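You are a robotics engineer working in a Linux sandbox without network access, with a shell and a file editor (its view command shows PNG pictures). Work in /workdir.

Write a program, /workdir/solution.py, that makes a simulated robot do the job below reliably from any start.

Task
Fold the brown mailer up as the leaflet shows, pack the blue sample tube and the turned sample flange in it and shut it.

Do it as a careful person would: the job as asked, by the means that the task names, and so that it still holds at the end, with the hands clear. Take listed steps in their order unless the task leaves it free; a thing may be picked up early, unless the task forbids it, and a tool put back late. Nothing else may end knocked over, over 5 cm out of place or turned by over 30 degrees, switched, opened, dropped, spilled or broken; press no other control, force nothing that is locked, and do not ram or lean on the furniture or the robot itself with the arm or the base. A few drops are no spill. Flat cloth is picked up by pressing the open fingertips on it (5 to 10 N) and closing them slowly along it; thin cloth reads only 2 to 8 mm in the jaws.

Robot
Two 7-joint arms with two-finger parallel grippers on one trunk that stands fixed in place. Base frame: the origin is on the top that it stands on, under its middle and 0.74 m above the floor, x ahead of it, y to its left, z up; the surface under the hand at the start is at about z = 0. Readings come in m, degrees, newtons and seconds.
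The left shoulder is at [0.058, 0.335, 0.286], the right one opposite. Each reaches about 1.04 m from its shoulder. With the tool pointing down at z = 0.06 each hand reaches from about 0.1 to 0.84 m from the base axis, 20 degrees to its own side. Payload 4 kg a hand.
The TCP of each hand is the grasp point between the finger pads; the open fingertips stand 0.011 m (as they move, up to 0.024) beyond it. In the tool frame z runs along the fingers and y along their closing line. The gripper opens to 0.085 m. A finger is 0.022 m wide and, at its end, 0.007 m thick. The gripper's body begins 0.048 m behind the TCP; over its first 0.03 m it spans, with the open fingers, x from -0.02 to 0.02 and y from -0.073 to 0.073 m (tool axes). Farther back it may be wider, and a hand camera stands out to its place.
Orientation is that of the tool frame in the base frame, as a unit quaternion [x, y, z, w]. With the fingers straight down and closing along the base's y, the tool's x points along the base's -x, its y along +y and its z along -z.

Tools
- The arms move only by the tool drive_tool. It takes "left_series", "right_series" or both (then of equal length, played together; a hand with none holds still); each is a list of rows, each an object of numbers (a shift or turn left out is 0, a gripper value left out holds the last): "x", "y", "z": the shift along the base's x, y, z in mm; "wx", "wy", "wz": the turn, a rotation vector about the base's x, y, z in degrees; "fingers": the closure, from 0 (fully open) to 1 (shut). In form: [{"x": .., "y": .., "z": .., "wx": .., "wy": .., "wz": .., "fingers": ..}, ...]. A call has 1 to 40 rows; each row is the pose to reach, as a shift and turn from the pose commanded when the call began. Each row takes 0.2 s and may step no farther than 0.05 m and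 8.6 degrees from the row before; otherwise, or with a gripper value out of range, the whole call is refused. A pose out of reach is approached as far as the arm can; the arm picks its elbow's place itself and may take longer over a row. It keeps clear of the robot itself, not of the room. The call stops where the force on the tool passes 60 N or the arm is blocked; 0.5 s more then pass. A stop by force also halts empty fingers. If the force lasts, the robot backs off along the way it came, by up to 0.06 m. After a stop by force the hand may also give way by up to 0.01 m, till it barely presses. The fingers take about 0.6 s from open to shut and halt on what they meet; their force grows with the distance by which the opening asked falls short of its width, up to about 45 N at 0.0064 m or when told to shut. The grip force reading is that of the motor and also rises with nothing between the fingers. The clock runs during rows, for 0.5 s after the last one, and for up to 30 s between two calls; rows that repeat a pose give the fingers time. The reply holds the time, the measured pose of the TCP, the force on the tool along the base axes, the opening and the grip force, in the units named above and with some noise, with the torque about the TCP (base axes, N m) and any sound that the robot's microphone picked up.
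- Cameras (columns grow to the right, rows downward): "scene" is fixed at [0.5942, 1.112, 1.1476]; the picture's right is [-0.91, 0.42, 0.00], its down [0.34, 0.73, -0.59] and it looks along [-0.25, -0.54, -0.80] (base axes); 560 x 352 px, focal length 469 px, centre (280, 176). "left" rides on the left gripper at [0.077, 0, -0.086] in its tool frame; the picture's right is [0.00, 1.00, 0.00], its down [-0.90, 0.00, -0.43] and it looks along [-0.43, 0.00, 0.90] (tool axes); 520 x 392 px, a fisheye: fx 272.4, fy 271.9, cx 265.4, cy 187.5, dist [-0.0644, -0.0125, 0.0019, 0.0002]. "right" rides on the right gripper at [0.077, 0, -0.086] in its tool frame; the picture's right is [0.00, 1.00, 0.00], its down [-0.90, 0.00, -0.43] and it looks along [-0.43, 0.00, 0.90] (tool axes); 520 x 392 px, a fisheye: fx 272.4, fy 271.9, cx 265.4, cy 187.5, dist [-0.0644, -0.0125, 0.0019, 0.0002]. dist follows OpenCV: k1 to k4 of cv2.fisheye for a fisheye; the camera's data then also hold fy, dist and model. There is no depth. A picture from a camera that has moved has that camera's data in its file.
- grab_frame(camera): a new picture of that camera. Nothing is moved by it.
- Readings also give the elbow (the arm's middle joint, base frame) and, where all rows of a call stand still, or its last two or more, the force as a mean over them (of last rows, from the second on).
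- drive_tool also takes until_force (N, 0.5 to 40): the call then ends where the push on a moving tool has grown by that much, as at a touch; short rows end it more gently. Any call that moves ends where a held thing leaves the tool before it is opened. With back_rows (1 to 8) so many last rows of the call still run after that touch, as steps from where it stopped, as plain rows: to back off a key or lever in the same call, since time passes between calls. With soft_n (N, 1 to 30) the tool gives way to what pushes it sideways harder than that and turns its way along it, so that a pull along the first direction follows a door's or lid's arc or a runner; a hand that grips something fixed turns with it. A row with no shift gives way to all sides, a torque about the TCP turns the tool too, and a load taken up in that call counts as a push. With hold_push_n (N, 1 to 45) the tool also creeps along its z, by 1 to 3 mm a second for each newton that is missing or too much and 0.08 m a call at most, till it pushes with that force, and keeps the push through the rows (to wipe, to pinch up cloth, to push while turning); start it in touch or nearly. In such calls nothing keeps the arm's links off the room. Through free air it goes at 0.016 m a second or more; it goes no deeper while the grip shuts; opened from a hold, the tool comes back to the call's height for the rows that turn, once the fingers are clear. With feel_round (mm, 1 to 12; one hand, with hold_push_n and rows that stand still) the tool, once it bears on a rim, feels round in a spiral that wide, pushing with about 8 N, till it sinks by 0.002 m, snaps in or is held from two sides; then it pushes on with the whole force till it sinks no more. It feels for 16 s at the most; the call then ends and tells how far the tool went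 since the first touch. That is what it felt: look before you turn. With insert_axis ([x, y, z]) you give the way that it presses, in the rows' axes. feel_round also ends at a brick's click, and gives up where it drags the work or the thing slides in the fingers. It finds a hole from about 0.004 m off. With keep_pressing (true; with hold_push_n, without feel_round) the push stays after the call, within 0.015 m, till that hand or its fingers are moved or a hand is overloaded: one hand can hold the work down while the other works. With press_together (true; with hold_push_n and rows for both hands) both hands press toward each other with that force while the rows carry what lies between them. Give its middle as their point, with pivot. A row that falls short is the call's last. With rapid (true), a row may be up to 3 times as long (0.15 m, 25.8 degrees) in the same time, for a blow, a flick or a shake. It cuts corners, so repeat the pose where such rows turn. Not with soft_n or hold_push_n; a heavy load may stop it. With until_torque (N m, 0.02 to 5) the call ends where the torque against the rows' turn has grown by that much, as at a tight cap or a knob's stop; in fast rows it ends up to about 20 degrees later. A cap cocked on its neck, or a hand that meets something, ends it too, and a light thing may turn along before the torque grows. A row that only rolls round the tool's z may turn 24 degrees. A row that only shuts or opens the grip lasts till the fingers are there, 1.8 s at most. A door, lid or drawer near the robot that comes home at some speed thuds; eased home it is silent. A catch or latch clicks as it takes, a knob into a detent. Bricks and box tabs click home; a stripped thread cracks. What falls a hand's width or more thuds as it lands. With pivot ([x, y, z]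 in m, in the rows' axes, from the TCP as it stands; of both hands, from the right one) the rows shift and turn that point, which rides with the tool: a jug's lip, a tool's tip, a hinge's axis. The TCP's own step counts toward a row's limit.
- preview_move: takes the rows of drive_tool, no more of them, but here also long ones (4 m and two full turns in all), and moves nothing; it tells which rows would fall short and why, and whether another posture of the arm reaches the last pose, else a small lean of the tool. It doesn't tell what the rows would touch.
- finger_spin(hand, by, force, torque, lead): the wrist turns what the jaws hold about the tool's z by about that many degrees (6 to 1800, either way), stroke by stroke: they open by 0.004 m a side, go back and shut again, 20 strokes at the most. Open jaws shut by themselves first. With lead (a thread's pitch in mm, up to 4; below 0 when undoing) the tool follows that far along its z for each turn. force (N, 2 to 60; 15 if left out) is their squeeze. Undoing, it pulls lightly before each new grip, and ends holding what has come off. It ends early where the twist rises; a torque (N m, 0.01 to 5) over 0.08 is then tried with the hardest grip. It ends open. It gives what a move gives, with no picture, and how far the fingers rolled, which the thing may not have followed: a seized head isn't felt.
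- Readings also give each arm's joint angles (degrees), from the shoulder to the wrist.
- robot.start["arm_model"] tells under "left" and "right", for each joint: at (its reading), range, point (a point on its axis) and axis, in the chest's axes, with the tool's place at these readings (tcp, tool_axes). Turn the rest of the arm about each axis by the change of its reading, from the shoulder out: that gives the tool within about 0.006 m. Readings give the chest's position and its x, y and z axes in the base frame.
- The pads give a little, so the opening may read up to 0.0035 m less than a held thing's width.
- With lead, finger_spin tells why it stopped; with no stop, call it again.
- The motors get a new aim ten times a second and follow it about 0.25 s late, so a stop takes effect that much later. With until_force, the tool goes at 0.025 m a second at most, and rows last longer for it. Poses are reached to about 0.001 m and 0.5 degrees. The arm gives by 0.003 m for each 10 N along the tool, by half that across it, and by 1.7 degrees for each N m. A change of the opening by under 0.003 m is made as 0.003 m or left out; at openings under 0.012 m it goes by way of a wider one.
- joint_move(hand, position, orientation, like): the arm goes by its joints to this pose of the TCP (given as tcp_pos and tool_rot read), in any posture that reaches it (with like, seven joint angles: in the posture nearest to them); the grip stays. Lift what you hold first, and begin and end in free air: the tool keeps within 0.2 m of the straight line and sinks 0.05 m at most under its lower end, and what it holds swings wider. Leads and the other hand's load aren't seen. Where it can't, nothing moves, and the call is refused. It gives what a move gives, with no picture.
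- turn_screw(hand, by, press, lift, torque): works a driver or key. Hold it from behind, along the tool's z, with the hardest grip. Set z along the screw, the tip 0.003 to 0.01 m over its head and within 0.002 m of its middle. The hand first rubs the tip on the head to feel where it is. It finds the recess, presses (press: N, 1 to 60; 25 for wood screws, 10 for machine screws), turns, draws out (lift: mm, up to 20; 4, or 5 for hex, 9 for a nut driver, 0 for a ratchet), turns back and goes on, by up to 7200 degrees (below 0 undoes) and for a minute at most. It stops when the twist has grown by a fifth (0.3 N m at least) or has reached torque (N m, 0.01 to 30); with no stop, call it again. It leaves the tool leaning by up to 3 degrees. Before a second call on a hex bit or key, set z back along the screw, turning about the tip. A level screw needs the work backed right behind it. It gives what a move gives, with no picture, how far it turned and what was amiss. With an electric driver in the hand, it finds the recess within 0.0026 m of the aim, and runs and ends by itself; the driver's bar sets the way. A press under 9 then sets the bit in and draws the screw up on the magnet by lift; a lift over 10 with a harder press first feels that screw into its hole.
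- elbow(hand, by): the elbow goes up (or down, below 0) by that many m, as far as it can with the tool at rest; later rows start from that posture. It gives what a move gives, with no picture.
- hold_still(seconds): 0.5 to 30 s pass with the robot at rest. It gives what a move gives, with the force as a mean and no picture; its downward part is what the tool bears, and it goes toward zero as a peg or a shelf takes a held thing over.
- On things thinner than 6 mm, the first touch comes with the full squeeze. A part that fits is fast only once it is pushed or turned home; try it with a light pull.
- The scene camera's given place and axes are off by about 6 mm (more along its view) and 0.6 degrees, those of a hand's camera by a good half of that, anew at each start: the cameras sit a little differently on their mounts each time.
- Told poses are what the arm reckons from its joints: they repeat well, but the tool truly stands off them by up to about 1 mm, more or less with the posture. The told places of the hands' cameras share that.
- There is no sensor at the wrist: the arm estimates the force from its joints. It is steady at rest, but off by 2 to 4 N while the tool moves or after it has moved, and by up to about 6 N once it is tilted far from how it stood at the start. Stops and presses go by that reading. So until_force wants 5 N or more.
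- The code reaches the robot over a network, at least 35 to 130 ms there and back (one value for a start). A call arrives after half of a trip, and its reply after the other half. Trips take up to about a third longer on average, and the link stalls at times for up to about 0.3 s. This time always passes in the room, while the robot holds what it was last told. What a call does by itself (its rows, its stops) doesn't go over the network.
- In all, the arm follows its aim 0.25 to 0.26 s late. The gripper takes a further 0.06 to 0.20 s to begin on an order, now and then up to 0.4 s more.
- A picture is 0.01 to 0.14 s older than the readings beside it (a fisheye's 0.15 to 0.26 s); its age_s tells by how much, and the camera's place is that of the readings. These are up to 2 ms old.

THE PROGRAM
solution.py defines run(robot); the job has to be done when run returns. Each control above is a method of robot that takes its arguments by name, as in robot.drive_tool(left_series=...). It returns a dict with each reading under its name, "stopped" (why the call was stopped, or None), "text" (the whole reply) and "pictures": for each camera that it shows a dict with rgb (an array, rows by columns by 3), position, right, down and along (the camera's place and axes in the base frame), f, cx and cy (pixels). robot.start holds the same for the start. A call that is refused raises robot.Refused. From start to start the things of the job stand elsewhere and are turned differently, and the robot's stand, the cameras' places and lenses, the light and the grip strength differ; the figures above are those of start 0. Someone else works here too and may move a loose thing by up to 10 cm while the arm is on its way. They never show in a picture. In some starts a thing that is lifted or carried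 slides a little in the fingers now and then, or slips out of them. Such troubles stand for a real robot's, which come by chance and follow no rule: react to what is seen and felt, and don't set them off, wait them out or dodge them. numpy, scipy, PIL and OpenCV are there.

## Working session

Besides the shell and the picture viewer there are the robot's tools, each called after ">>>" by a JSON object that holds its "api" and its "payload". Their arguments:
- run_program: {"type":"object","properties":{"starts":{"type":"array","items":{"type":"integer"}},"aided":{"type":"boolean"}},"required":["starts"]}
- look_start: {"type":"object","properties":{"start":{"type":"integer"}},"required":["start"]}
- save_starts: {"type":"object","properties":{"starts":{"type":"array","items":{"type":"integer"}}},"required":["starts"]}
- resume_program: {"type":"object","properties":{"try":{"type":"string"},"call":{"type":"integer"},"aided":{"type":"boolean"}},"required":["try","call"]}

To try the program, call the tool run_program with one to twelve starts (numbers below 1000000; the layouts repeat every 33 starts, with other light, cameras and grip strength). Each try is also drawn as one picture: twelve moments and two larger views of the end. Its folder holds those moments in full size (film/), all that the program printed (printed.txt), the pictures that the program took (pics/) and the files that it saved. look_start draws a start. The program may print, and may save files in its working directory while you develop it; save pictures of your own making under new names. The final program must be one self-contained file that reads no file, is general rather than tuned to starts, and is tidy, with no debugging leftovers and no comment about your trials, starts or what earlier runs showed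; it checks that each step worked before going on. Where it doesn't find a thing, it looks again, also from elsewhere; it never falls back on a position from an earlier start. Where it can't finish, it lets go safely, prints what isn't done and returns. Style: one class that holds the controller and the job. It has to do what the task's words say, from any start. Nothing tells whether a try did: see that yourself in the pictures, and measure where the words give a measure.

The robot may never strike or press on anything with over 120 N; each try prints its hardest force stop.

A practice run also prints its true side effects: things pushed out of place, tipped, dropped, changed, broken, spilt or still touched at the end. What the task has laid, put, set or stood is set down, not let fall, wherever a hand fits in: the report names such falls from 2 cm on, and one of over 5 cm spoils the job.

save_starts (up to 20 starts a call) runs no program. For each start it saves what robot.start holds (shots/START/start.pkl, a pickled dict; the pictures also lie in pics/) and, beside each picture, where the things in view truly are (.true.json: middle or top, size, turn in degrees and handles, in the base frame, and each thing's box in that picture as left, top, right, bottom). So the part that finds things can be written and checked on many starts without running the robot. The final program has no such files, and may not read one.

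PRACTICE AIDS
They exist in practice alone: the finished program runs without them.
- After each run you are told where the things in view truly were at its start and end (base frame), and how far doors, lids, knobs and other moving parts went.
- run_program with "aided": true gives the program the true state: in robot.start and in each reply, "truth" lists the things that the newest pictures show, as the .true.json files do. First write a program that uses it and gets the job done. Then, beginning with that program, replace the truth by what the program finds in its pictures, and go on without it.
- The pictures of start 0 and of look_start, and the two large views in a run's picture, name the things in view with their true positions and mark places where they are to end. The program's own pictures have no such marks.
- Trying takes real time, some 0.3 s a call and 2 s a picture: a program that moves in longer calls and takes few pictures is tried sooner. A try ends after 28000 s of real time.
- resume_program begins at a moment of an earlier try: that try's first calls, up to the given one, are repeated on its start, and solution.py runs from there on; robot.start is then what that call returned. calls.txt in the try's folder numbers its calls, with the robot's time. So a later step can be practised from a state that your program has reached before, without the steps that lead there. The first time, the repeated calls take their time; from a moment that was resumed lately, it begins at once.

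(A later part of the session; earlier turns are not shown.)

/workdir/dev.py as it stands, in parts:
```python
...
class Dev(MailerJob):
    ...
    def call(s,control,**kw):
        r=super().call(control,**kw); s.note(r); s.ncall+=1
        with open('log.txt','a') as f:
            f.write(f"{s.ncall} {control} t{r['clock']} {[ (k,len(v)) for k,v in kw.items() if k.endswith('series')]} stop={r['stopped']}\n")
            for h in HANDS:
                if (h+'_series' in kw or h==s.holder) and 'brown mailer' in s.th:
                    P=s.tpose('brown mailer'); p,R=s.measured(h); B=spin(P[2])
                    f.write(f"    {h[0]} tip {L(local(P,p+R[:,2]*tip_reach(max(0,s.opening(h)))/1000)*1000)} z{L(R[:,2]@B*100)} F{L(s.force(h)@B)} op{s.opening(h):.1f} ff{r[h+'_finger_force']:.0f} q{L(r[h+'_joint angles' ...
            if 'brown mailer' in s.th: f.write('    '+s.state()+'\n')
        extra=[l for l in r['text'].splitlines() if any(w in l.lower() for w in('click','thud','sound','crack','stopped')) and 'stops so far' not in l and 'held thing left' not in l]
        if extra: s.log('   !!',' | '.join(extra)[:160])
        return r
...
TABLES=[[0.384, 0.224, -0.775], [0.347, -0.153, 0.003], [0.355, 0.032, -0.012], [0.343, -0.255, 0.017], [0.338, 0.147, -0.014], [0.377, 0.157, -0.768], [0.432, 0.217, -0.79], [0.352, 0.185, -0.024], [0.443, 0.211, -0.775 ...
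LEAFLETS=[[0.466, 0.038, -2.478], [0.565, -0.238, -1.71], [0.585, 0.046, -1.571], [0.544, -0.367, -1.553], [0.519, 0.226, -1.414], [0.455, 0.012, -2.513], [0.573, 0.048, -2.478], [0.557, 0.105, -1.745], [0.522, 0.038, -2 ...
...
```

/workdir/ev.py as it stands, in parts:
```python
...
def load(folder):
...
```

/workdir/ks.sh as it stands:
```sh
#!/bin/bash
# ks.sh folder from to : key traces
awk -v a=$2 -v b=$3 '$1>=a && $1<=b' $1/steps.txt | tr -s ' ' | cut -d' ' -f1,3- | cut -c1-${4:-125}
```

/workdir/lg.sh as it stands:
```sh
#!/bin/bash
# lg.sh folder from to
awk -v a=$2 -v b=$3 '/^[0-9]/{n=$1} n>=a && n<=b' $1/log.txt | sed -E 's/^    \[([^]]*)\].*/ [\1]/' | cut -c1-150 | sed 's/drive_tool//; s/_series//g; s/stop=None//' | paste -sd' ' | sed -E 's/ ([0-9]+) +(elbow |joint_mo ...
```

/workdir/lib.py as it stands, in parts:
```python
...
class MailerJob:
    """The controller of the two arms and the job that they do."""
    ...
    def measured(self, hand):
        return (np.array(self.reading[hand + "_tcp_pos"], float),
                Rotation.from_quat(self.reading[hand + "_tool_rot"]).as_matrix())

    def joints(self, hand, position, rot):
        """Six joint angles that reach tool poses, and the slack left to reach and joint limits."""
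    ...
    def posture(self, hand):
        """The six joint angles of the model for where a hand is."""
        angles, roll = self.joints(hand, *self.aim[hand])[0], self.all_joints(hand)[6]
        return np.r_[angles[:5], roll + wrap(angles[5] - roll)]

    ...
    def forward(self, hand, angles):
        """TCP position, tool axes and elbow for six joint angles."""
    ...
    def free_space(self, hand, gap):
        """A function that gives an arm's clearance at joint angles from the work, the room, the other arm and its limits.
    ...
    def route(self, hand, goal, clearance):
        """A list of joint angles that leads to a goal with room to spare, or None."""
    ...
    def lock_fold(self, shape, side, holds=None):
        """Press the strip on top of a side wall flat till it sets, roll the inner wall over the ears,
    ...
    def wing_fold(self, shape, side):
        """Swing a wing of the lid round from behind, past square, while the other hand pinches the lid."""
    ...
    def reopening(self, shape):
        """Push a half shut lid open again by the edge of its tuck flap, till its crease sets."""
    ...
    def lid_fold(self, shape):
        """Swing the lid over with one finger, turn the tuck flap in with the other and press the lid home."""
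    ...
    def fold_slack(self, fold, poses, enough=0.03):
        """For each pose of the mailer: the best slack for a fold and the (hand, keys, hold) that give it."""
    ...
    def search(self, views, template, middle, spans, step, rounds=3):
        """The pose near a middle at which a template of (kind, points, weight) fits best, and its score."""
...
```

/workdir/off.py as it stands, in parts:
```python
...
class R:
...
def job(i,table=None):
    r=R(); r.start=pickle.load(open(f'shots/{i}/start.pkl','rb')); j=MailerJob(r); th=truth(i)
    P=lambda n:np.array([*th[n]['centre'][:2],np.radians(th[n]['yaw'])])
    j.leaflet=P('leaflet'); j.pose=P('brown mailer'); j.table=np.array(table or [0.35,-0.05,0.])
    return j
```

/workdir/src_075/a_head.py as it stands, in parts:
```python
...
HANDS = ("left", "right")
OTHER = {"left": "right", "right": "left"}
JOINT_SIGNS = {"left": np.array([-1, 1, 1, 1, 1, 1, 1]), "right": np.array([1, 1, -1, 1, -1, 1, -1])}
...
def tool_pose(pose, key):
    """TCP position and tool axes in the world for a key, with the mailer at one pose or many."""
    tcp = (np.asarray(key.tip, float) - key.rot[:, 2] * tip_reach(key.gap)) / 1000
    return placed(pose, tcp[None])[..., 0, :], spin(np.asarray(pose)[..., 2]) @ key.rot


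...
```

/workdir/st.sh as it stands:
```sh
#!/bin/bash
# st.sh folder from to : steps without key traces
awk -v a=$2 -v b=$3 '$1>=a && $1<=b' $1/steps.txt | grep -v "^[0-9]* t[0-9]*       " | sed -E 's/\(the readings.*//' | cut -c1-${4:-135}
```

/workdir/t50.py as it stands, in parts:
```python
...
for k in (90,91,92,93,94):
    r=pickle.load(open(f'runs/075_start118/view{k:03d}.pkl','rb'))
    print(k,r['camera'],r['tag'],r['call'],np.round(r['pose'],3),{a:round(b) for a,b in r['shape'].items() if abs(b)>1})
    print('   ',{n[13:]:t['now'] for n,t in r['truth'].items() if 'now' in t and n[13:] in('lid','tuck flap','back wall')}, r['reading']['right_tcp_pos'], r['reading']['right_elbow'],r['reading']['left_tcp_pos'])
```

```bash
cd /workdir; bash st.sh runs/075_start121 440 500 150; bash st.sh runs/075_start121 640 830 150;  bash lg.sh runs/075_start121 470 478 170; bash lg.sh runs/075_start121 778 800 170
```

```text
467 t816   at -1,2,0 o-=45 t-=9 i-=13 | err -2,-1,0  sh0.94 v94-97
467 t816 INNER WALL- left [ 0.328  0.316 -2.441] slack 0.030 k -242,-2,122 hold 102,46,28 0,-100,-7 0,7,-100
475 t831 TROUBLE no free way for the left hand None
485 t847   at 0,3,0 b=80 | err 0,0,0  sh0.96 v99-102
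485 t847 INNER WALL- left [ 0.33   0.315 -2.446] slack 0.030 k -242,-2,122 hold 102,43,26 0,-100,2 0,-2,-100
651 t1134   at -1,-1,0 fe+=90 be+=90 o+=90 t+=91 i+=88 | err 2,1,0  sh0.95 v121-124
651 t1134 lead [ 0.284  0.274 -2.443]
667 t1166   at -2,1,0  | err -1,-1,0  sh0.95 v126-128
667 t1166 WING+ left [ 0.287  0.276 -2.442] slack 0.018 k 163,133,154 hold 0,110,156 -100,0,0 0,-48,-88
674 t1180 TROUBLE no free way for the left hand None
683 t1192   at 1,-1,0  | err 0,0,0  sh0.92 v130-133
683 t1192 WING+ left [ 0.285  0.276 -2.44 ] slack 0.017 k 163,133,153 hold 0,111,155 -100,0,0 0,-49,-87
688 t1202 TROUBLE no free way for the left hand None
697 t1215   at 1,0,0  | err 0,-1,0  sh0.92 v135-138
697 t1215 lead [ 0.283  0.401 -1.745]
713 t1240   at 0,0,0  | err -1,-2,0  sh0.92 v140-142
713 t1240 WING+ right [ 0.282  0.402 -1.744] slack 0.030 k 164,134,153 hold 0,111,155 -100,0,0 0,-50,-87
742 t1292   at 1,-3,0 w+=84 | err 0,-1,0  sh0.95 v145-148
742 t1292 lead [ 0.284  0.317 -1.92 ]
756 t1315   at 0,1,0  | err 0,-1,0  sh0.96 v150-152
756 t1315 WING- left [ 0.283  0.316 -1.915] slack 0.030 k -164,135,152 hold 30,113,154 98,-9,-15 -18,-50,-84
783 t1360   at 0,-9,0 w-=86 | err -1,0,0  sh0.94 v155-158
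783 t1360 lead [0.411 0.36  0.873]
786 t1367 TROUBLE the left hand cannot get out of the way None
792 t1378   at 1,0,0  | err -1,-1,0  sh0.95 v159-161
792 t1378 lead [0.411 0.36  0.873]
794 t1384 TROUBLE the left hand cannot get out of the way None
800 t1394   at 1,1,0  | err -1,0,0  sh0.90 v162-164
800 t1394 lead [0.411 0.36  0.873]
802 t1401 TROUBLE the left hand cannot get out of the way None
808 t1412   at 1,0,0  | err -1,-1,1  sh0.94 v165-167
808 t1412 lead [0.411 0.36  0.873]
810 t1418 TROUBLE the left hand cannot get out of the way None
816 t1429   at 1,1,-1  | err -1,-1,1  sh0.92 v168-170
816 t1429 lead [0.411 0.36  0.873]
818 t1436 TROUBLE the left hand cannot get out of the way None
824 t1446   at 1,1,-1  | err -1,-1,0  sh0.94 v171-173
824 t1446 lead [0.411 0.36  0.873]
826 t1454 TROUBLE the left hand cannot get out of the way None
471 t824.7 [right, 2] r tip 100,46,28 z0,7,-100 F0,0,1 op40.7 ff0 q69,54,-2,70,6,58,57 [0.327 0.314 0.002 -140.0 t0]
472 t825.5 [right, 1] r tip 100,45,28 z0,7,-100 F0,0,1 op40.7 ff0 q69,54,-2,70,6,58,57 [0.327 0.314 0.002 -140.0 t0]
473 t828.0 [right, 4] r tip 100,45,28 z0,7,-100 F0,1,0 op2.9 ff38 q69,53,-2,71,6,58,57 [0.328 0.314 0.002 -140.0 t0]
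474 t830.1 [right, 8] r tip 100,38,22 z0,43,-90 F6,6,14 op3.2 ff38 q81,66,7,49,14,81,48 [0.329 0.314 0.002 -140.0 t0]
475 t831.2 [right, 2] r tip 100,40,23 z-1,36,-93 F2,3,13 op2.9 ff37 q80,63,5,54,13,76,49 [0.329 0.314 0.002 -140.0 t0]
476 t832.8 [right, 1] r tip 101,39,23 z0,36,-93 F2,2,1 op28.1 ff0 q80,63,5,54,13,76,49 [0.330 0.314 0.002 -140.0 t0]
477 t835.0 [right, 8] r tip 103,-2,119 z0,35,-94 F0,1,-1 op28.1 ff0 q81,61,4,39,12,93,50 [0.330 0.314 0.002 -140.0 t0]
478 t839.9 [right, 21] r tip -5,148,235 z4,-53,-85 F1,0,-3 op85.3 ff0 q44,51,12,48,-41,88,-60 [0.330 0.314 0.002 -140.0 t0]
779 t1355.3 [left, 4] l tip -103,-8,257 z54,20,-82 F-3,0,0 op85.3 ff0 q-52,14,-4,110,-22,84,1 [0.275 0.319 0.002 -110.0 t0]
781 t1360.3 [right, 21] r tip 2,57,224 z-50,23,-84 F1,1,-2 op85.3 ff0 q69,35,-8,81,34,39,-2 [0.275 0.319 0.002 -110.0 t0]
784 t1363.8 [left, 5] l tip -210,-144,379 z0,0,-100 F-2,-2,1 op85.3 ff0 q-55,-5,2,96,0,89,0 [0.275 0.319 0.002 -110.0 t0]
785 t1366.0 [right, 7] r tip 40,-61,99 z0,4,-100 F0,0,0 op43.9 ff0 q74,57,-13,50,13,74,-14 [0.275 0.319 0.002 -110.0 t0]
786 joint_move t1367.2 [] [0.275 0.319 0.002 -110.0 t0]
787 t1371.8 [right, 4] r tip 40,-64,159 z0,3,-100 F0,2,-2 op43.9 ff0 q78,54,-1,45,2,82,-8 [0.275 0.319 0.002 -110.0 t0]
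788 t1376.0 [right, 14] r tip 28,77,210 z-23,-49,-84 F2,1,-1 op85.3 ff0 q50,49,1,56,-35,75,-67 [0.275 0.319 0.002 -110.0 t0]
790 t1377.9 [left, 5] l tip -104,-12,263 z54,20,-82 F-3,1,2 op85.3 ff0 q-53,14,-5,109,-22,85,0 [0.275 0.319 0.002 -110.0 t0]
793 t1380.4 [left, 5] l tip -210,-145,380 z0,0,-100 F-2,-1,-1 op85.3 ff0 q-56,-5,1,96,0,89,0 [0.275 0.319 0.002 -110.0 t0]
794 t1384.3 [right, 16] r tip 39,-64,100 z0,4,-100 F1,1,0 op43.6 ff0 q79,56,0,50,2,74,-8 [0.275 0.319 0.002 -110.0 t0]
795 t1388.7 [right, 4] r tip 40,-67,159 z0,4,-100 F0,-1,0 op43.6 ff0 q79,54,0,44,2,82,-8 [0.275 0.319 0.002 -110.0 t0]
796 t1392.3 [right, 14] r tip 28,76,202 z-23,-50,-84 F0,1,-1 op85.3 ff0 q50,49,1,58,-36,74,-66 [0.275 0.319 0.002 -110.0 t0]
798 t1394.1 [left, 5] l tip -104,-15,255 z54,20,-82 F-3,-1,0 op85.3 ff0 q-51,14,-2,110,-22,84,2 [0.275 0.319 0.002 -110.0 t0]
```

```bash
cd /workdir; export OMP_NUM_THREADS=1; sed -n 1,60p src/a_head.py; cat off.py | head -20; cat > rp.py <<'E'
from rec import *
import re
src=open('dev.py').read()
exec(re.search(r'^TABLES=.*$',src,re.M).group()); exec(re.search(r'^LEAFLETS=.*$',src,re.M).group())
def state(folder,k):
    i=int(folder.split('start')[1].strip('/'))%33
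    r=R(); r.start=pickle.load(open(f'shots/{i}/start.pkl','rb')); j=MailerJob(r)
    rec=pickle.load(open(f'{folder}/view{k:03d}.pkl','rb'))
    j.table=np.array(TABLES[i]); j.leaflet=np.array(LEAFLETS[i]); j.reading=rec['reading']; j.gap=rec['gap']
    j.aim={h:j.measured(h) for h in HANDS}; j.pose=rec['pose']; j.shape=rec['shape']; j.items=rec['items']; j.rec=rec
    return j
def put(j,hand,position,rot,gap):
    a=j.joints(hand,position,rot)[0]; j.reading=dict(j.reading)
    j.reading[hand+'_tcp_pos']=position; j.reading[hand+'_tool_rot']=Rotation.from_matrix(rot).as_quat(); j.reading[hand+'_elbow']=j.forward(hand,a)[2]
    j.reading[hand+'_joint angles']=np.degrees(np.insert(a,2,0)*JOINT_SIGNS[hand]); j.aim[hand]=(position,rot); j.gap[hand]=gap
np.set_printoptions(precision=3,suppress=True,linewidth=200)
E
cat > t51.py <<'E'
from rp import *
import time
def test(j,fold,name):
    (s,),(c,)=j.fold_slack(fold,j.pose[None]); w,keys,hold=c
    k=(hold.give or [hold])[-1]
    put(j,OTHER[w],*tool_pose(j.pose,k),0)
    goal=j.joints(w,*tool_pose(j.pose,keys[0]))[0]; cl=j.free_space(w,85)
    print(name,s,w,'start',np.degrees(j.posture(w)),cl(j.posture(w)[None]),'goal',np.degrees(goal),cl(goal[None]))
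    for n in range(3):
        t=time.time(); p=j.route(w,goal,cl); print('  ',None if p is None else len(p),round(time.time()-t,1))
j=state('runs/075_start118',91); test(j,j.lock_fold(j.shape,-1),'118 lock')
j=state('runs/075_start121',98); test(j,j.lock_fold(j.shape,-1),'121 lock')
j=state('runs/075_start121',129); test(j,j.wing_fold(j.shape,1),'121 wing')
j=state('runs/075_start121',134); test(j,j.wing_fold(j.shape,1),'121 wing')
for k in (156,163):
    j=state('runs/075_start113',k); print(j.pose,j.fold_slack(j.lid_fold(j.shape),j.pose[None])[0],j.fold_slack(j.reopening(j.shape),j.pose[None])[0])
E
python build.py >/dev/null; python t51.py
```

```text
"""Fold a roll-end mailer from its flat blank, pack a tube and a flange in it and shut it.

World lengths are in metres. Everything about the mailer is in millimetres in its own frame:
the origin is on the table under the middle of its floor, x runs along the front wall and
y points to the lid. Angles are in degrees unless they are joint angles.
"""
import re
from collections import namedtuple
from functools import cache, partial

import cv2
import numpy as np
from scipy import linalg, ndimage, optimize, sparse
from scipy.sparse.csgraph import dijkstra
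from scipy.spatial import cKDTree
from scipy.spatial.transform import Rotation

HANDS = ("left", "right")
OTHER = {"left": "right", "right": "left"}
JOINT_SIGNS = {"left": np.array([-1, 1, 1, 1, 1, 1, 1]), "right": np.array([1, 1, -1, 1, -1, 1, -1])}
UP = np.array([0.0, 0.0, 1.0])
GAZE = np.array([0.0, -0.26, 0.966])  # middle of what the fingers leave free of a picture, in the camera's axes
OPEN = 85.0  # widest gap of the fingers, mm
CARD = 3.0  # thickness of the card, mm
ITEM_SIZES = {"tube": (0.045, 0.013), "flange": (0.0, 0.027)}  # half length of the core, and radius round it
ITEM_WIDTHS = {"tube": 19.0, "flange": 52.0}  # mm
SPARE = 22.0  # how much wider than a thing the fingers open to take it, mm
LIMB_BALLS = 7  # how many of the spheres that cover an arm lie on the forearm and the upper arm
GRID, GRID_STEP = (25, 45, 36), 0.03  # mailer poses that the planner weighs: depth, length, turn
TABLE_CELLS = np.moveaxis(np.mgrid[-50:51, -80:81, 0:1][..., 0], 0, -1) / 100  # a map of the table, in its frame
REGRIP = 25.0  # cost of one more grip or push, in seconds
ITEM_COST = 50.0  # cost of putting a thing aside
HALF_SHUT = 35.0  # angle from which the lid hangs over the front wall
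GUARD = 15.0  # force at which a hand stops that goes down round something, N
FOLDED = {"front": 90, "back": 90, "lid": 90, "tuck": 90, **{
    name + mark: 90 for name in ("front ear", "back ear", "outer", "top", "inner", "wing") for mark in "+-"}}
LOCKED = {side: {"front": 88, "back": 88, **{name + mark: 90 for name in ("front ear", "back ear", "outer", "top", "inner")}}
          for side, mark in ((1, "+"), (-1, "-"))}

# A fingertip pose in the mailer's frame. pace is in mm per row, then is what follows on arrival.
Key = namedtuple("Key", "tip rot gap pace then give", defaults=(0.0, 20.0, None, None))
# One two-handed fold: alternative lists of keys for the working hand, the mailer's shapes on the
# way, where the other hand may hold it and how hard, the least angles that creases must keep,
# the force with which the hold pushes sideways against the stroke, and how many tabs click home.
Fold = namedtuple("Fold", "name strokes shapes holds force least brace tabs", defaults=((0, 0), 0))
# Over the grid of poses: a fold's slack and the slack for moving the mailer before it; the
# footprints of the fold and of the mailer before it.
Stage = namedtuple("Stage", "slack free busy covered")
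# A move of the flat blank: a hand, its key and the direction in which it pushes an edge (None if it
# rubs on top); the poses of the blank on the way, and those with which the key goes.
Push = namedtuple("Push", "hand key inward way track")
Policy = namedtuple("Policy", "here moved onward")
Fit = namedtuple("Fit", "pose shape share doubt doubts")


class Failed(Exception):
    """A step did not work."""


def mirrored(points):
import pickle,time,sys
from lib import *
from lay import truth
from mont import mont
np.set_printoptions(precision=3,suppress=True,linewidth=200)
class R:
    class Refused(Exception): pass
def job(i,table=None):
    r=R(); r.start=pickle.load(open(f'shots/{i}/start.pkl','rb')); j=MailerJob(r); th=truth(i)
    P=lambda n:np.array([*th[n]['centre'][:2],np.radians(th[n]['yaw'])])
    j.leaflet=P('leaflet'); j.pose=P('brown mailer'); j.table=np.array(table or [0.35,-0.05,0.])
    return j
118 lock 0.03 left start [  45.038   21.722  128.013  -52.452   43.801 -149.27 ] [[0.058 0.173 0.041 0.092]] goal [  13.287   52.661   59.176   -6.742   92.279 -104.944] [[ 0.054  0.28  -0.045  0.128]]
   None 0.0
   None 0.0
   None 0.0
121 lock 0.0295718277743003 left start [ 47.721  18.901  90.541 -22.899  97.208 -74.836] [[0.292 0.21  0.036 0.103]] goal [  22.749   49.851   65.189   -7.27    88.953 -105.741] [[ 0.055  0.231 -0.032  0.146]]
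   None 0.0
   None 0.0
   None 0.0
121 wing 0.016965544345690947 left start [11.443 12.199 88.272  0.069 79.382 28.679] [[0.318 0.256 0.123 0.196]] goal [-74.555  35.907  96.728  19.603  82.28   63.443] [[ 0.046  0.053 -0.032  0.181]]
   None 0.0
   None 0.0
   None 0.0
121 wing 0.017015222131998325 left start [ 15.797  25.072  89.99  -15.506  94.36   23.715] [[0.112 0.208 0.07  0.118]] goal [-74.648  36.122  96.561  19.486  82.285  63.284] [[ 0.046  0.053 -0.032  0.181]]
   None 0.0
   None 0.0
   None 0.0
[  0.395   0.382 -11.549] [0.002] [0.024]
[  0.379   0.393 -11.509] [0.002] [0.024]
```

```bash
cd /workdir; cat src/f_items.py; for s in 120; do grep -n "LID" runs/075_start$s/steps.txt | cut -c1-120; done; bash st.sh runs/075_start115 465 510 140;  bash st.sh runs/075_start119 735 800 140; bash st.sh runs/075_start114 750 790 140
```

```text
    # ---- The things to pack

    @staticmethod
    def item_grip(name, lean):
        """The key, in a thing's own frame, at which the fingers hold it across its middle."""
        rot = attitude((1, 0), (lean, 0))
        return Key(np.array([-0.18 * lean, 0, 2 + 11 * abs(rot[2, 0])]), rot, ITEM_WIDTHS[name], 10)

    def grip_slack(self, hand, name, key, poses, spare):
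        """Slack for holding a thing at many poses, with the fingers some mm wider than it.

        A thing may lie close to the trunk, so the safety margin round the hand may be used up for it.
        """
        position, rot = tool_pose(poses, key)
        positions = position + np.array([0.0, 0.07])[:, None, None] * UP
        rots = np.array([rot, rot])
        _, slack, balls, radii = self.reach(hand, positions, rots, key.gap + spare)
        shoulder = ball_gap(balls[..., 8:, :], radii[8:], self.shoulder[OTHER[hand]][None], np.array([0.07]))
        return np.minimum.reduce([self.joints(hand, positions, rots)[1], shoulder,
                                  np.maximum(slack, 0.009 + slack / 2)]).min(0)

    def open_slack(self, name, key, poses, spare):
        """Clearance of the open hand at a thing from the standing card and from the other thing."""
        position, rot = tool_pose(poses, key)
        centres, radii = hand_balls(key.gap + spare)
        balls = position[:, None] + centres @ np.swapaxes(rot, -1, -2)
        return (self.near_distance(name, balls) - radii).min(-1) + 0.008

    def near_distance(self, name, points):
        """Distance of points from the standing card and from the thing that is not the named one."""
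        cloud = np.vstack([placed(self.pose, card_points(self.shape, 6)), 9 * UP])
        others = {other: pose for other, pose in self.items.items() if other != name}
        return np.minimum(cKDTree(cloud[cloud[:, 2] > 0.008]).query(points)[0], self.item_distance(points, others))

    def best_transfer(self, name, targets, costs):
        """(hand, key, pose as gripped, target) for taking a thing to one of some poses, or None."""
        turns = np.arange(0, 360, 180 if name == "tube" else 10)
        starts = self.items[name] + np.outer(np.radians(turns), UP)
        best = (np.inf, None)
        for lean in (0, 8, -8, 16, -16, 25, -25, 33, -33, 42, -42, 50, -50):
            key = self.item_grip(name, lean)
            room = self.open_slack(name, key, starts, SPARE)
            target_room = self.open_slack(name, key, targets, 8)
            for hand in HANDS:
                first = self.risk(np.minimum(self.grip_slack(hand, name, key, starts, SPARE), 2 * room + 0.008))
                last = self.risk(np.minimum(self.grip_slack(hand, name, key, targets, 8), 2 * target_room)) + costs
                cost = first.min() + last.min() + 0.5 * abs(lean)
                if cost < best[0] and (hand, round(abs(key.rot[2, 0]), 2)) not in self.barred:
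                    best = (cost, (hand, key, starts[first.argmin()], targets[last.argmin()]))
        return best[1]

    def transfer(self, name, hand, key, start, target):
        """Pick a thing up and set it down at a pose."""
        spare = key._replace(gap=key.gap + SPARE)
        self.approach(hand, [raised(spare, 70), spare], start[None], start)
        if self.has_moved(name, start, self.grab(hand)):
            self.refind(name, start)
            raise Failed(f"the {name} is not where it was")
        self.travel(hand, *tool_pose(start, raised(spare, 35)), spare.gap)
        position, rot = tool_pose(start, key)
        if not self.move(hand, *tool_pose(start, raised(spare, 4)), until_force=GUARD) or not self.arrived(hand):
            self.barred.add((hand, round(abs(key.rot[2, 0]), 2)))
            raise Failed(f"the {hand} hand does not get down round the {name}")
        self.barred = set()
        self.drive({hand: [(*tool_pose(start, spare), spare.gap, 0.01), (position, rot, key.gap + 4, 0.006)]})
        self.move(hand, gap=key.gap - 8)
        half, radius = ITEM_SIZES[name]
        body = np.outer(np.linspace(-half, half, 5), [1, 0, 0]) + 0.01 * UP
        self.load = hand, (placed(start, body) - position) @ rot, np.full(5, radius)
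        del self.items[name]
        try:
            self.move(hand, position + 0.012 * UP, pace=0.006)
            self.check_load(hand, name)
            self.move(hand, position + self.headroom(start) / 1000 * UP, pace=0.02)
            self.set_down(hand, name, key, target)
        except Failed:
            if not self.attempt_return(hand, name, key, start):
                self.load, self.items[name] = None, np.r_[self.aim[hand][0][:2], start[2]]
                self.back_off()
                self.refind(name, self.items[name])
            raise

    def attempt_return(self, hand, name, key, pose):
        """Put a thing that is still in the fingers back where it was; False if it is not."""
        try:
            self.check_load(hand, name)
            self.set_down(hand, name, key, pose)
            return True
        except Failed:
            return False

    def check_load(self, hand, name):
        if abs(self.opening(hand) - ITEM_WIDTHS[name] + 1) > 5:
            raise Failed(f"the {name} is not in the fingers")

    def in_mailer(self, pose):
        return (np.abs(local(self.pose, pose * [1, 1, 0])[:2]) < [0.09, 0.055]).all()

    def headroom(self, pose):
        """How many mm a thing is lifted over a pose before it is carried."""
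        return 85 if self.in_mailer(pose) else 30

    def set_down(self, hand, name, key, target):
        position, rot = tool_pose(target, key)
        position = position + self.in_mailer(target) * CARD / 1000 * UP
        self.approach(hand, [raised(key._replace(gap=self.gap[hand]), self.headroom(target)), key], target[None], target)
        self.check_load(hand, name)
        if self.in_mailer(target):
            self.glance(hand)
        if not self.move(hand, position + 0.012 * UP, pace=0.015, until_force=GUARD):
            self.move(hand, position + self.headroom(target) / 1000 * UP, pace=0.015)
            raise Failed(f"the {name} lands on something")
        self.check_load(hand, name)
        self.move(hand, position - 0.0015 * UP, pace=0.004)
        self.items[name], self.load = target, None
        self.move(hand, gap=key.gap + 8)
        self.move(hand, self.aim[hand][0] + 0.09 * UP, pace=0.02)
        self.move(hand, gap=OPEN)
        self.refind(name, target)

    def free_spots(self, name, swept):
        """Poses on the table where a thing can wait, and the cost of each: less away from the mailer's way."""
        spots = self.grid.reshape(*GRID, 3)[:, :, ::3].reshape(-1, 3)
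        middles = spots * [1, 1, 0]
        others = {other: pose for other, pose in self.items.items() if other != name}
        reach = sum(ITEM_SIZES[name])
        room = np.minimum.reduce([self.table_margin(middles), self.room_distance(middles) - 0.02,
                                  self.trunk_distance(middles) - 0.03, self.item_distance(middles, others) - 0.03]) - reach
        nearness = np.full(len(spots), np.inf)
        for poses, footprint in [(self.pose[None], self.footprint([self.shape]))] + swept:
            cloud = np.vstack(placed(poses, np.pad(footprint.data[::3], ((0, 0), (0, 1)))))
            distance = cKDTree(cloud).query(middles, distance_upper_bound=0.2)[0] - reach
            room = np.minimum(room, distance - 0.01) if nearness[0] == np.inf else room
            nearness = np.minimum(nearness, np.minimum(distance, 0.2))
        good = (room > 0.03) & (nearness > min(0.04, nearness[room > 0.03].max(initial=0) - 0.01))
        costs = (60 * np.linalg.norm(spots[:, :2] - self.items[name][:2], axis=1)
                 + 400 * np.maximum(0.12 - nearness, 0) + 400 * np.maximum(0.08 - room, 0))
        return spots[good], costs[good]

    def put_aside(self, name, swept):
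        """Set a thing down on a free spot of the table that the mailer will not come near."""
        choice = self.best_transfer(name, *self.free_spots(name, swept))
        if choice is None:
            raise Failed(f"no hand can take the {name} out of the way")
        self.transfer(name, *choice)

    def put_in(self, name):
        """Lay the tube aslant in one half of the mailer, or the flange beside it. A thing that no hand
        can take there is first laid where the other hand reaches it."""
        if name == "tube":
            places = np.array([(0.028 * side, 0, np.radians(slant + flip))
                               for side in (1, -1) for slant in (35, -35) for flip in (0, 180)])
        else:
            places = lattice((0.032, 0.024, 0), (0.004, 0.004, 1))
            places = np.vstack([places + np.pi / 2 * UP, places - np.pi / 2 * UP])
        targets = composed(self.pose, places)
        half, radius = ITEM_SIZES[name]
        room = self.near_distance(name, placed(targets, np.outer([-half, 0, half], [1, 0, 0]) + 0.01 * UP)).min(-1) - radius
        choice = self.best_transfer(name, targets, self.risk(3 * room + 0.003))
        if choice is None:
            spots, costs = self.free_spots(name, [])
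            choice = self.best_transfer(name, spots, costs + 400 * np.linalg.norm(spots[:, :2] - self.pose[:2], axis=1))
        if choice is None:
            raise Failed(f"no hand can take the {name} to the mailer")
        self.transfer(name, *choice)
288:803 t1418 LID left [0.298 0.066 4.927] slack 0.018 k 0,124,207 hold 103,-8,60 87,0,-50 -50,0,-87
308:843 t1478 OPEN LID left [0.307 0.071 4.865] slack 0.019 k 0,-120,135 hold 103,-8,62 94,0,-34 -34,0,-94
320:871 t1527 LID left [0.317 0.077 4.941] slack 0.021 k 0,97,225 hold 103,-8,60 87,0,-50 -50,0,-87
468 t883   at -3,0,0 f=74 fe+=80 o-=46 t-=7 i-=15 | err 0,0,0  sh0.95 v91-94
468 t883 transfer flange right -14,0,-99 [ 0.3   -0.265  0.341] [ 0.115 -0.59   4.189]
482 t906   refind flange [ 0.302 -0.266  0.341] err 2,0,0
482 t906 TROUBLE the right hand met something on its way None
483 t908 transfer flange right -14,0,-99 [ 0.302 -0.266  0.341] [ 0.115 -0.59   4.189]
493 t924   refind flange [ 0.338 -0.266  0.341] err 2,0,0
493 t924 TROUBLE the flange is not in the fingers None
494 t926 lead [ 0.296 -0.442 -4.189]
510 t953   at 0,0,0 f=87 | err 0,0,0  sh0.94 v100-102
510 t953 INNER WALL- right [ 0.296 -0.441 -4.19 ] slack 0.009 k -242,-2,122 hold 102,47,29 0,-97,-25 0,25,-97
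738 t1276   at 0,0,0  | err 0,0,0  sh0.90 v132-134
738 t1276 transfer tube right 0,0,-100 [0.228 0.209 1.34 ] [ 0.32 -0.08 -1.14]
752 t1301    !! heard: thud
755 t1304   refind tube [0.3   0.107 0.42 ] err 0,-2,2
755 t1304 TROUBLE the right hand met something on its way None
761 t1310   at 0,0,0  | err 0,0,0  sh0.90 v137-139
761 t1310 transfer tube right 0,0,-100 [0.3   0.107 0.42 ] [ 0.32  -0.08  -1.136]
780 t1340   refind tube [ 0.32  -0.079 -1.124] err 0,1,1
785 t1344   at 0,0,0  | err 1,-1,0  sh0.90 v143-145
785 t1344 transfer flange left 0,0,-100 [0.405 0.252 1.571] [ 0.286 -0.127 -0.176]
792 t1355   refind flange [0.35  0.202 1.571] err 2,-1,0
792 t1355 TROUBLE the flange is not where it was None
798 t1360   at -1,1,0  | err 0,1,0  sh0.91 v149-151
798 t1360 transfer flange left -14,0,-99 [0.35  0.202 4.538] [ 0.288 -0.127 -3.32 ]
764 t1358   refind flange [ 0.207 -0.358  0.006] err 4,0,0
764 t1358 TROUBLE the flange is not in the fingers None
770 t1367   at 0,1,0  | err 1,-2,1  sh0.93 v142-144
770 t1367 transfer flange left -14,0,-99 [ 0.207 -0.358  0.704] [ 0.447  0.235 -5.785]
```

```bash
cd /workdir; bash ks.sh runs/075_start120 803 843 130 | head -24; echo; bash ks.sh runs/075_start120 871 905 130 | sed -n 8,22p; for s in 107 114 115 119 121; do echo "-- $s"; n=$(grep " LID " runs/075_start$s/steps.txt | head -1 | cut -d' ' -f1); bash ks.sh runs/075_start$s $n 9999 110 | grep -E "k(9|1[0-6])\[|LID" | cut -d' ' -f2-; done
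```

```text
803 at -1,1,0 | err 0,0,0 sh0.94 v143-145
803 LID left [0.298 0.066 4.927] slack 0.018 k 0,124,207 hold 103,-8,60 87,0,-50 -50,0,-87
814 k1[0,87,148] 0,87,148 op82/0 F -2,3,2 H25 [0.298 0.066 -78.0 t0] f=89 lid=-37 tuck=63 t-=89
815 k2[0,77,155] 0,77,156 op82/0 F 2,3,0 H25 lid=-34 tuck=60
816 k3[0,50,169] 0,50,169 op82/1 F 1,4,2 H25 b=91 lid=-19 tuck=59
817 k4[0,20,172] 0,21,172 op82/1 F 2,3,0 H25 
818 k5[0,-10,163] 0,-9,163 op83/1 F 0,4,0 H24 lid=19 w+=90
819 k6[0,-35,143] 1,-33,143 op83/1 F -1,6,2 H25 lid=36
820 k7[0,-48,123] 1,-46,123 op83/1 F -1,6,4 H24 [0.297 lid=48 w-=88
821 k8[0,-35,119] 0,-29,128 op77/25 F -4,6,9 H24 lid=37 tuck=71
822 k9[0,-28,112] 0,-24,121 op69/22 F -4,2,12 H25 -77.0 tuck=88
823 k10[0,-20,108] 0,-19,118 op63/24 F -5,0,17 H24 lid=36 tuck=100 w+=91
824 k11[0,-18,105] 0,-17,114 op60/22 F -3,0,14 H24 lid=38 tuck=105
825 k12[0,-24,94] 0,-24,104 op61/25 F -4,2,17 H24 lid=45 tuck=103
826 k13[0,-30,83] 0,-32,94 op65/24 F -5,-4,19 H24 b=90 lid=54 tuck=96
827 k14[0,-52,84] 0,-48,93 op78/25 F -1,8,10 H24 b=91 lid=59 tuck=67 w+=90
828 k15[0,-56,76] 0,-56,91 op86/25 F -3,-5,15 H23 b=89 lid=68 tuck=43
829 k16[0,-57,58] 0,-54,79 op87/25 F -5,-8,30 H23 b=85 lid=79 tuck=36 w-=89 w+=89
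831 k17[0,-55,79] 0,-73,79 op64/7 F -8,-6,4 H16 [0.312 0.068 -81.0 f=90 lid=86 tuck=10
833 k18[0,-61,149] 3,-75,150 op61/0 F -1,0,0 H18 [0.311 -80.0 b=89 lid=59 tuck=21 w-=88
843 at -2,10,-3 lid=58 tuck=21 w+=88 | err -1,0,0 sh0.96 v148-151
843 OPEN LID left [0.307 0.071 4.865] slack 0.019 k 0,-120,135 hold 103,-8,62 94,0,-34 -34,0,-94

886 k6[0,-36,142] 2,-37,143 op82/0 F -1,2,3 H21 lid=46 tuck=31 w-=88 w+=88
887 k7[0,-50,122] 2,-50,122 op82/0 F 1,2,3 H21 b=91 lid=55 tuck=36
888 k8[0,-36,118] 3,-38,118 op60/2 F 0,-2,4 H20 0.080 b=90 lid=54 tuck=56
889 k9[0,-30,110] 2,-31,111 op51/2 F -1,-2,3 H20 b=88 lid=56 tuck=80 i-=91 w+=89
890 k10[0,-22,107] 2,-24,108 op41/2 F -4,-5,4 H20 lid=57 tuck=102
892 k11[0,-20,104] 3,-28,104 op36/4 F -1,-3,6 H20 [0.322 0.081 -77.0 b=89 lid=58 tuck=107 w+=88
893 k12[0,-25,93] 3,-32,93 op36/4 F -3,0,3 H21 lid=65 w+=89
896 k13[0,-31,82] 3,-36,82 op40/4 F 0,0,4 H20 f=89 b=90 lid=71 tuck=101 w-=89
897 k14[0,-53,83] 3,-59,84 op62/1 F -2,2,5 H20 b=91 tuck=102
898 k15[0,-57,75] 3,-63,76 op62/1 F -2,2,6 H20 lid=80 tuck=98
899 k16[0,-58,57] 3,-63,59 op62/1 F -2,2,8 H20 lid=91 tuck=88
901 k17[0,-56,78] 3,-61,78 op62/0 F -1,1,1 H20 
902 k18[0,-62,148] 3,-69,148 op62/0 F 0,2,0 H20 
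-- 107
LID left [ 0.402 0.361 -5.404] slack 0.018 k 0,124,206 hold -103,-8,62 -94,0,-34 34,0,-94
k9[0,-30,110] 2,-31,111 op48/1 F -3,-2,1 H21 lid=52 tuck=87
k10[0,-23,106] 2,-25,107 op40/1 F -2,-3,2 H21 lid=53 tuck=109 w-=97
k11[0,-21,103] 2,-24,105 op35/5 F -1,-6,3 H21 b=89 lid=56 tuck=116
k12[0,-26,92] 2,-27,95 op34/4 F 0,-4,3 H21 lid=64 w-=98
k13[0,-31,81] 2,-32,83 op38/4 F -2,-3,4 H22 lid=71 tuck=109 w-=99 w+=89
k14[0,-53,83] 2,-52,83 op62/1 F -2,1,-1 H22 b=91 tuck=102 w-=100
k15[0,-57,75] 2,-58,76 op62/1 F 0,-1,0 H21 lid=80 tuck=98 w-=95
k16[0,-58,57] 2,-58,59 op62/1 F -2,-3,6 H20 lid=91 tuck=88 w-=89
-- 114
LID left [ 0.413 0.243 -4.216] slack 0.021 k 0,122,208 hold -103,-8,60 -87,0,-50 50,0,-87
k9[0,-30,110] -3,-19,121 op64/34 F 4,3,18 H18 tuck=100
k10[0,-22,107] -3,-14,119 op58/30 F 3,2,20 H17 lid=34 tuck=111 t-=93
k11[0,-20,104] -3,-12,107 op36/5 F 0,-1,5 H17 lid=47 tuck=132 w-=89 w+=88
k12[0,-25,93] -3,-19,95 op36/4 F -1,-1,7 H17 lid=56 tuck=131
k13[0,-31,82] -3,-22,83 op31/6 F 1,1,5 H17 lid=67 tuck=138
k14[0,-53,83] -3,-44,84 op63/2 F 0,5,2 H17 lid=68 tuck=104
k15[0,-57,75] -4,-49,77 op63/1 F -1,0,2 H17 lid=78 tuck=99 w+=89
k16[0,-58,57] -4,-49,60 op63/2 F 0,0,6 H17 lid=91 tuck=88
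-- 115
LID right [ 0.267 -0.138 -2.125] slack 0.018 k 0,125,207 hold -103,-8,60 -87,0,-50 50,0,-87
k9[0,-27,112] 0,-28,113 op50/1 F 1,0,3 H21 lid=50 tuck=90 w-=90
k10[0,-20,108] 0,-21,110 op41/2 F 1,-2,5 H20 b=90 lid=51 tuck=111
k11[0,-18,106] -1,-19,107 op35/2 F 2,-2,4 H20 lid=52 tuck=122
k12[0,-23,95] 0,-25,96 op36/4 F 2,-3,6 H20 [0.268 lid=59 tuck=121
k13[0,-29,84] -1,-31,84 op39/2 F 1,-1,4 H20 b=91 lid=67 tuck=114
k14[0,-51,85] 1,-51,86 op63/2 F 1,4,3 H20 lid=68 tuck=104 w-=89
k15[0,-55,77] 0,-56,79 op63/1 F 2,1,4 H20 lid=78 tuck=100 w+=89
k16[0,-56,59] 0,-57,60 op63/0 F 0,-1,4 H20 lid=91 tuck=89
-- 119
LID right [ 0.316 -0.108 -1.746] slack 0.021 k 0,123,207 hold -103,-8,60 -87,0,-50 50,0,-87
k9[0,-30,111] 1,-29,111 op49/1 F 2,-1,1 H17 lid=51 tuck=92 w-=94
k10[0,-22,107] 1,-22,108 op41/2 F 3,-4,1 H17 lid=52 tuck=112
k11[0,-20,104] 1,-20,106 op34/2 F 3,-4,2 H17 b=90 lid=53 tuck=123
k12[0,-25,93] 1,-24,95 op36/4 F 3,-2,3 H16 lid=60 tuck=122 w-=95
k13[0,-31,82] 1,-29,83 op40/7 F 4,0,2 H17 b=91 lid=67 tuck=116 w-=96
k14[0,-53,83] 0,-50,84 op62/0 F 3,0,-2 H17 [0.314 -0.108 -101.0 lid=72 tuck=102 w-=92 w+=89
k15[0,-57,75] 1,-55,77 op62/1 F 3,1,3 H16 lid=78 tuck=99 w-=94
k16[0,-58,57] 1,-56,59 op62/1 F 3,0,4 H16 lid=91 tuck=88 w-=89
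-- 121
LID left [0.41 0.361 0.883] slack 0.022 k 0,124,206 hold -103,-8,62 -94,0,-34 34,0,-94
k9[0,-29,111] -1,-28,111 op49/1 F 1,-1,0 H17 lid=51 tuck=92
k10[0,-21,107] -1,-21,108 op41/2 F 3,-3,1 H18 tuck=114
k11[0,-19,104] 1,-22,106 op37/18 F 2,-3,2 H17 [0.410 b=89 lid=54 tuck=116
k12[0,-25,93] 0,-27,96 op37/11 F 1,-2,5 H18 0.361 lid=62
k13[0,-30,82] -1,-29,83 op40/11 F 1,1,3 H17 b=91 lid=67 tuck=115 t+=90 w-=103
k14[0,-52,84] -1,-50,83 op62/2 F 2,5,0 H18 [0.411 lid=70 tuck=103 w-=102 w+=89
k15[0,-56,76] -1,-55,78 op62/2 F 0,2,2 H18 lid=78 tuck=99 w-=98
k16[0,-57,58] -1,-57,59 op62/1 F 0,1,4 H17 lid=91 tuck=88 w-=89
```

```bash
cd /workdir; n=$(grep " HANDLE " runs/075_start107/steps.txt | head -1 | cut -d' ' -f1); bash ks.sh runs/075_start107 $n $((n+45)) 120 | head -22; bash lg.sh runs/075_start121 70 76 170; bash st.sh runs/075_start121 60 90 130; grep -c . runs/075_start*/printed.txt; grep -h "not folded" runs/0{69,70,75}_start*/printed.txt | sort | uniq -c
```

```text
141 at 1,0,0 | err 1,0,0 sh0.99 v40-42
141 HANDLE right [ 0.271 0.443 -2.442] slack 0.022 k 0,310,30 hold 0,166,3 -84,-48,-26 22,13,-97
149 k1[0,310,-2] 0,310,0 op0/28 F -1,-1,4 H36 [0.271 0.443 -140.0
150 k2[0,290,-1] -1,299,-1 op0/29 F 2,10,3 H36 
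151 k3[0,290,9] -1,298,7 op0/29 F 0,8,-1 H36 tuck=7
152 k4[0,287,18] -1,296,15 op0/28 F -2,9,-3 H37 tuck=15
153 k5[0,284,27] 0,293,25 op0/29 F 2,9,0 H36 0.444 tuck=26
154 k6[0,279,34] -1,287,33 op0/28 F 0,8,2 H37 tuck=35
155 k7[0,276,39] 0,277,38 op0/29 F -2,-1,1 H36 tuck=12
156 k8[0,265,37] -1,264,37 op0/29 F -1,0,0 H36 0.443
158 k9[0,305,35] -1,304,35 op0/28 F -1,-1,0 H37 
159 k10[0,315,69] -1,314,69 op0/29 F -2,0,-1 H37 
169 at 0,1,0 tuck=12 | err 1,0,0 sh0.97 v45-48
169 HANDLE right [ 0.27 0.443 -2.436] slack 0.022 k 0,310,30 hold 0,166,3 -84,-48,-26 22,13,-97
178 k1[0,310,-2] -1,311,-1 op0/30 F -1,-1,3 H36 
179 k2[0,290,-1] -1,305,0 op0/30 F 2,15,2 H36 
181 k3[0,290,9] -1,303,9 op0/30 F -1,9,1 H37 tuck=22
182 k4[0,287,18] -1,299,17 op0/30 F 1,8,0 H36 tuck=32
183 k5[0,284,27] -1,293,25 op0/31 F -2,3,-3 H36 tuck=41
184 k6[0,279,34] -1,287,33 op0/30 F -1,4,-2 H37 tuck=46
185 k7[0,276,39] 0,280,38 op0/30 F -2,0,0 H36 tuck=19
186 k8[0,265,37] -1,269,37 op0/31 F -2,0,1 H37 
71 t136.3 [left, 2] l tip 47,2,15 z-35,0,-94 F2,-1,2 op0.0 ff35 q-45,34,-4,135,-33,28,-24 [0.300 0.367 0.002 96.0 t0]
72 t137.5 [left, 3] l tip 47,2,6 z-35,0,-94 F3,0,9 op0.0 ff32 q-46,36,-4,135,-34,25,-22 [0.300 0.367 0.002 96.0 t0]
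73 t138.3 [left, 1] l tip 47,2,5 z-35,0,-94 F3,0,18 op0.0 ff33 q-46,36,-5,135,-34,25,-22 [0.300 0.367 0.002 96.0 t0]
74 t139.7 [left, 3] stop=stopped in row 3 left hand: the force on the tool passed its limit at 60 N the readings are from aft l tip 40,0,6 z-33,-1,-94 F0,-1,1 op0.0 ff34 
75 t141.9 [left, 8] l tip 80,2,120 z-33,-1,-94 F2,-1,1 op0.0 ff35 q-41,16,4,128,-22,50,-35 [0.303 0.353 0.002 96.0 t0]
76 t143.4 [right, 4] r tip -100,-12,244 z43,34,-84 F1,0,-2 op85.0 ff0 q40,47,-22,57,-17,72,-78 [0.303 0.353 0.002 96.0 t0]
67 t130   at -1,-4,-3  | err 2,1,1  sh0.99 v25-27
67 t130 rub left 45,0,3 2 [0.301 0.351 1.685]
74 t140    !! stopped in row 3 (left hand): the force on the tool passed its limit at 60 N 
74 t140 TROUBLE the blank is stuck stopped in row 3 (left hand): the force on the tool passed its limit at 60 N 
81 t147   at -16,-3,-1  | err 1,2,0  sh0.99 v29-31
81 t147 FRONT WALL left [0.301 0.354 1.677] slack 0.012 k 30,-142,30 hold -25,15,3 -45,77,-46 22,-40,-89
runs/075_start107/printed.txt:1
runs/075_start113/printed.txt:8
runs/075_start114/printed.txt:0
runs/075_start115/printed.txt:0
runs/075_start118/printed.txt:0
runs/075_start119/printed.txt:0
runs/075_start120/printed.txt:1
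runs/075_start121/printed.txt:7
      3 The back wall is not folded yet.
      4 The front wall is not folded yet.
      1 The handle is not folded yet.
      1 The inner wall- is not folded yet.
     16 The lid is not folded yet.
      4 The tuck flap is not folded yet.
      2 The wing+ is not folded yet.
```

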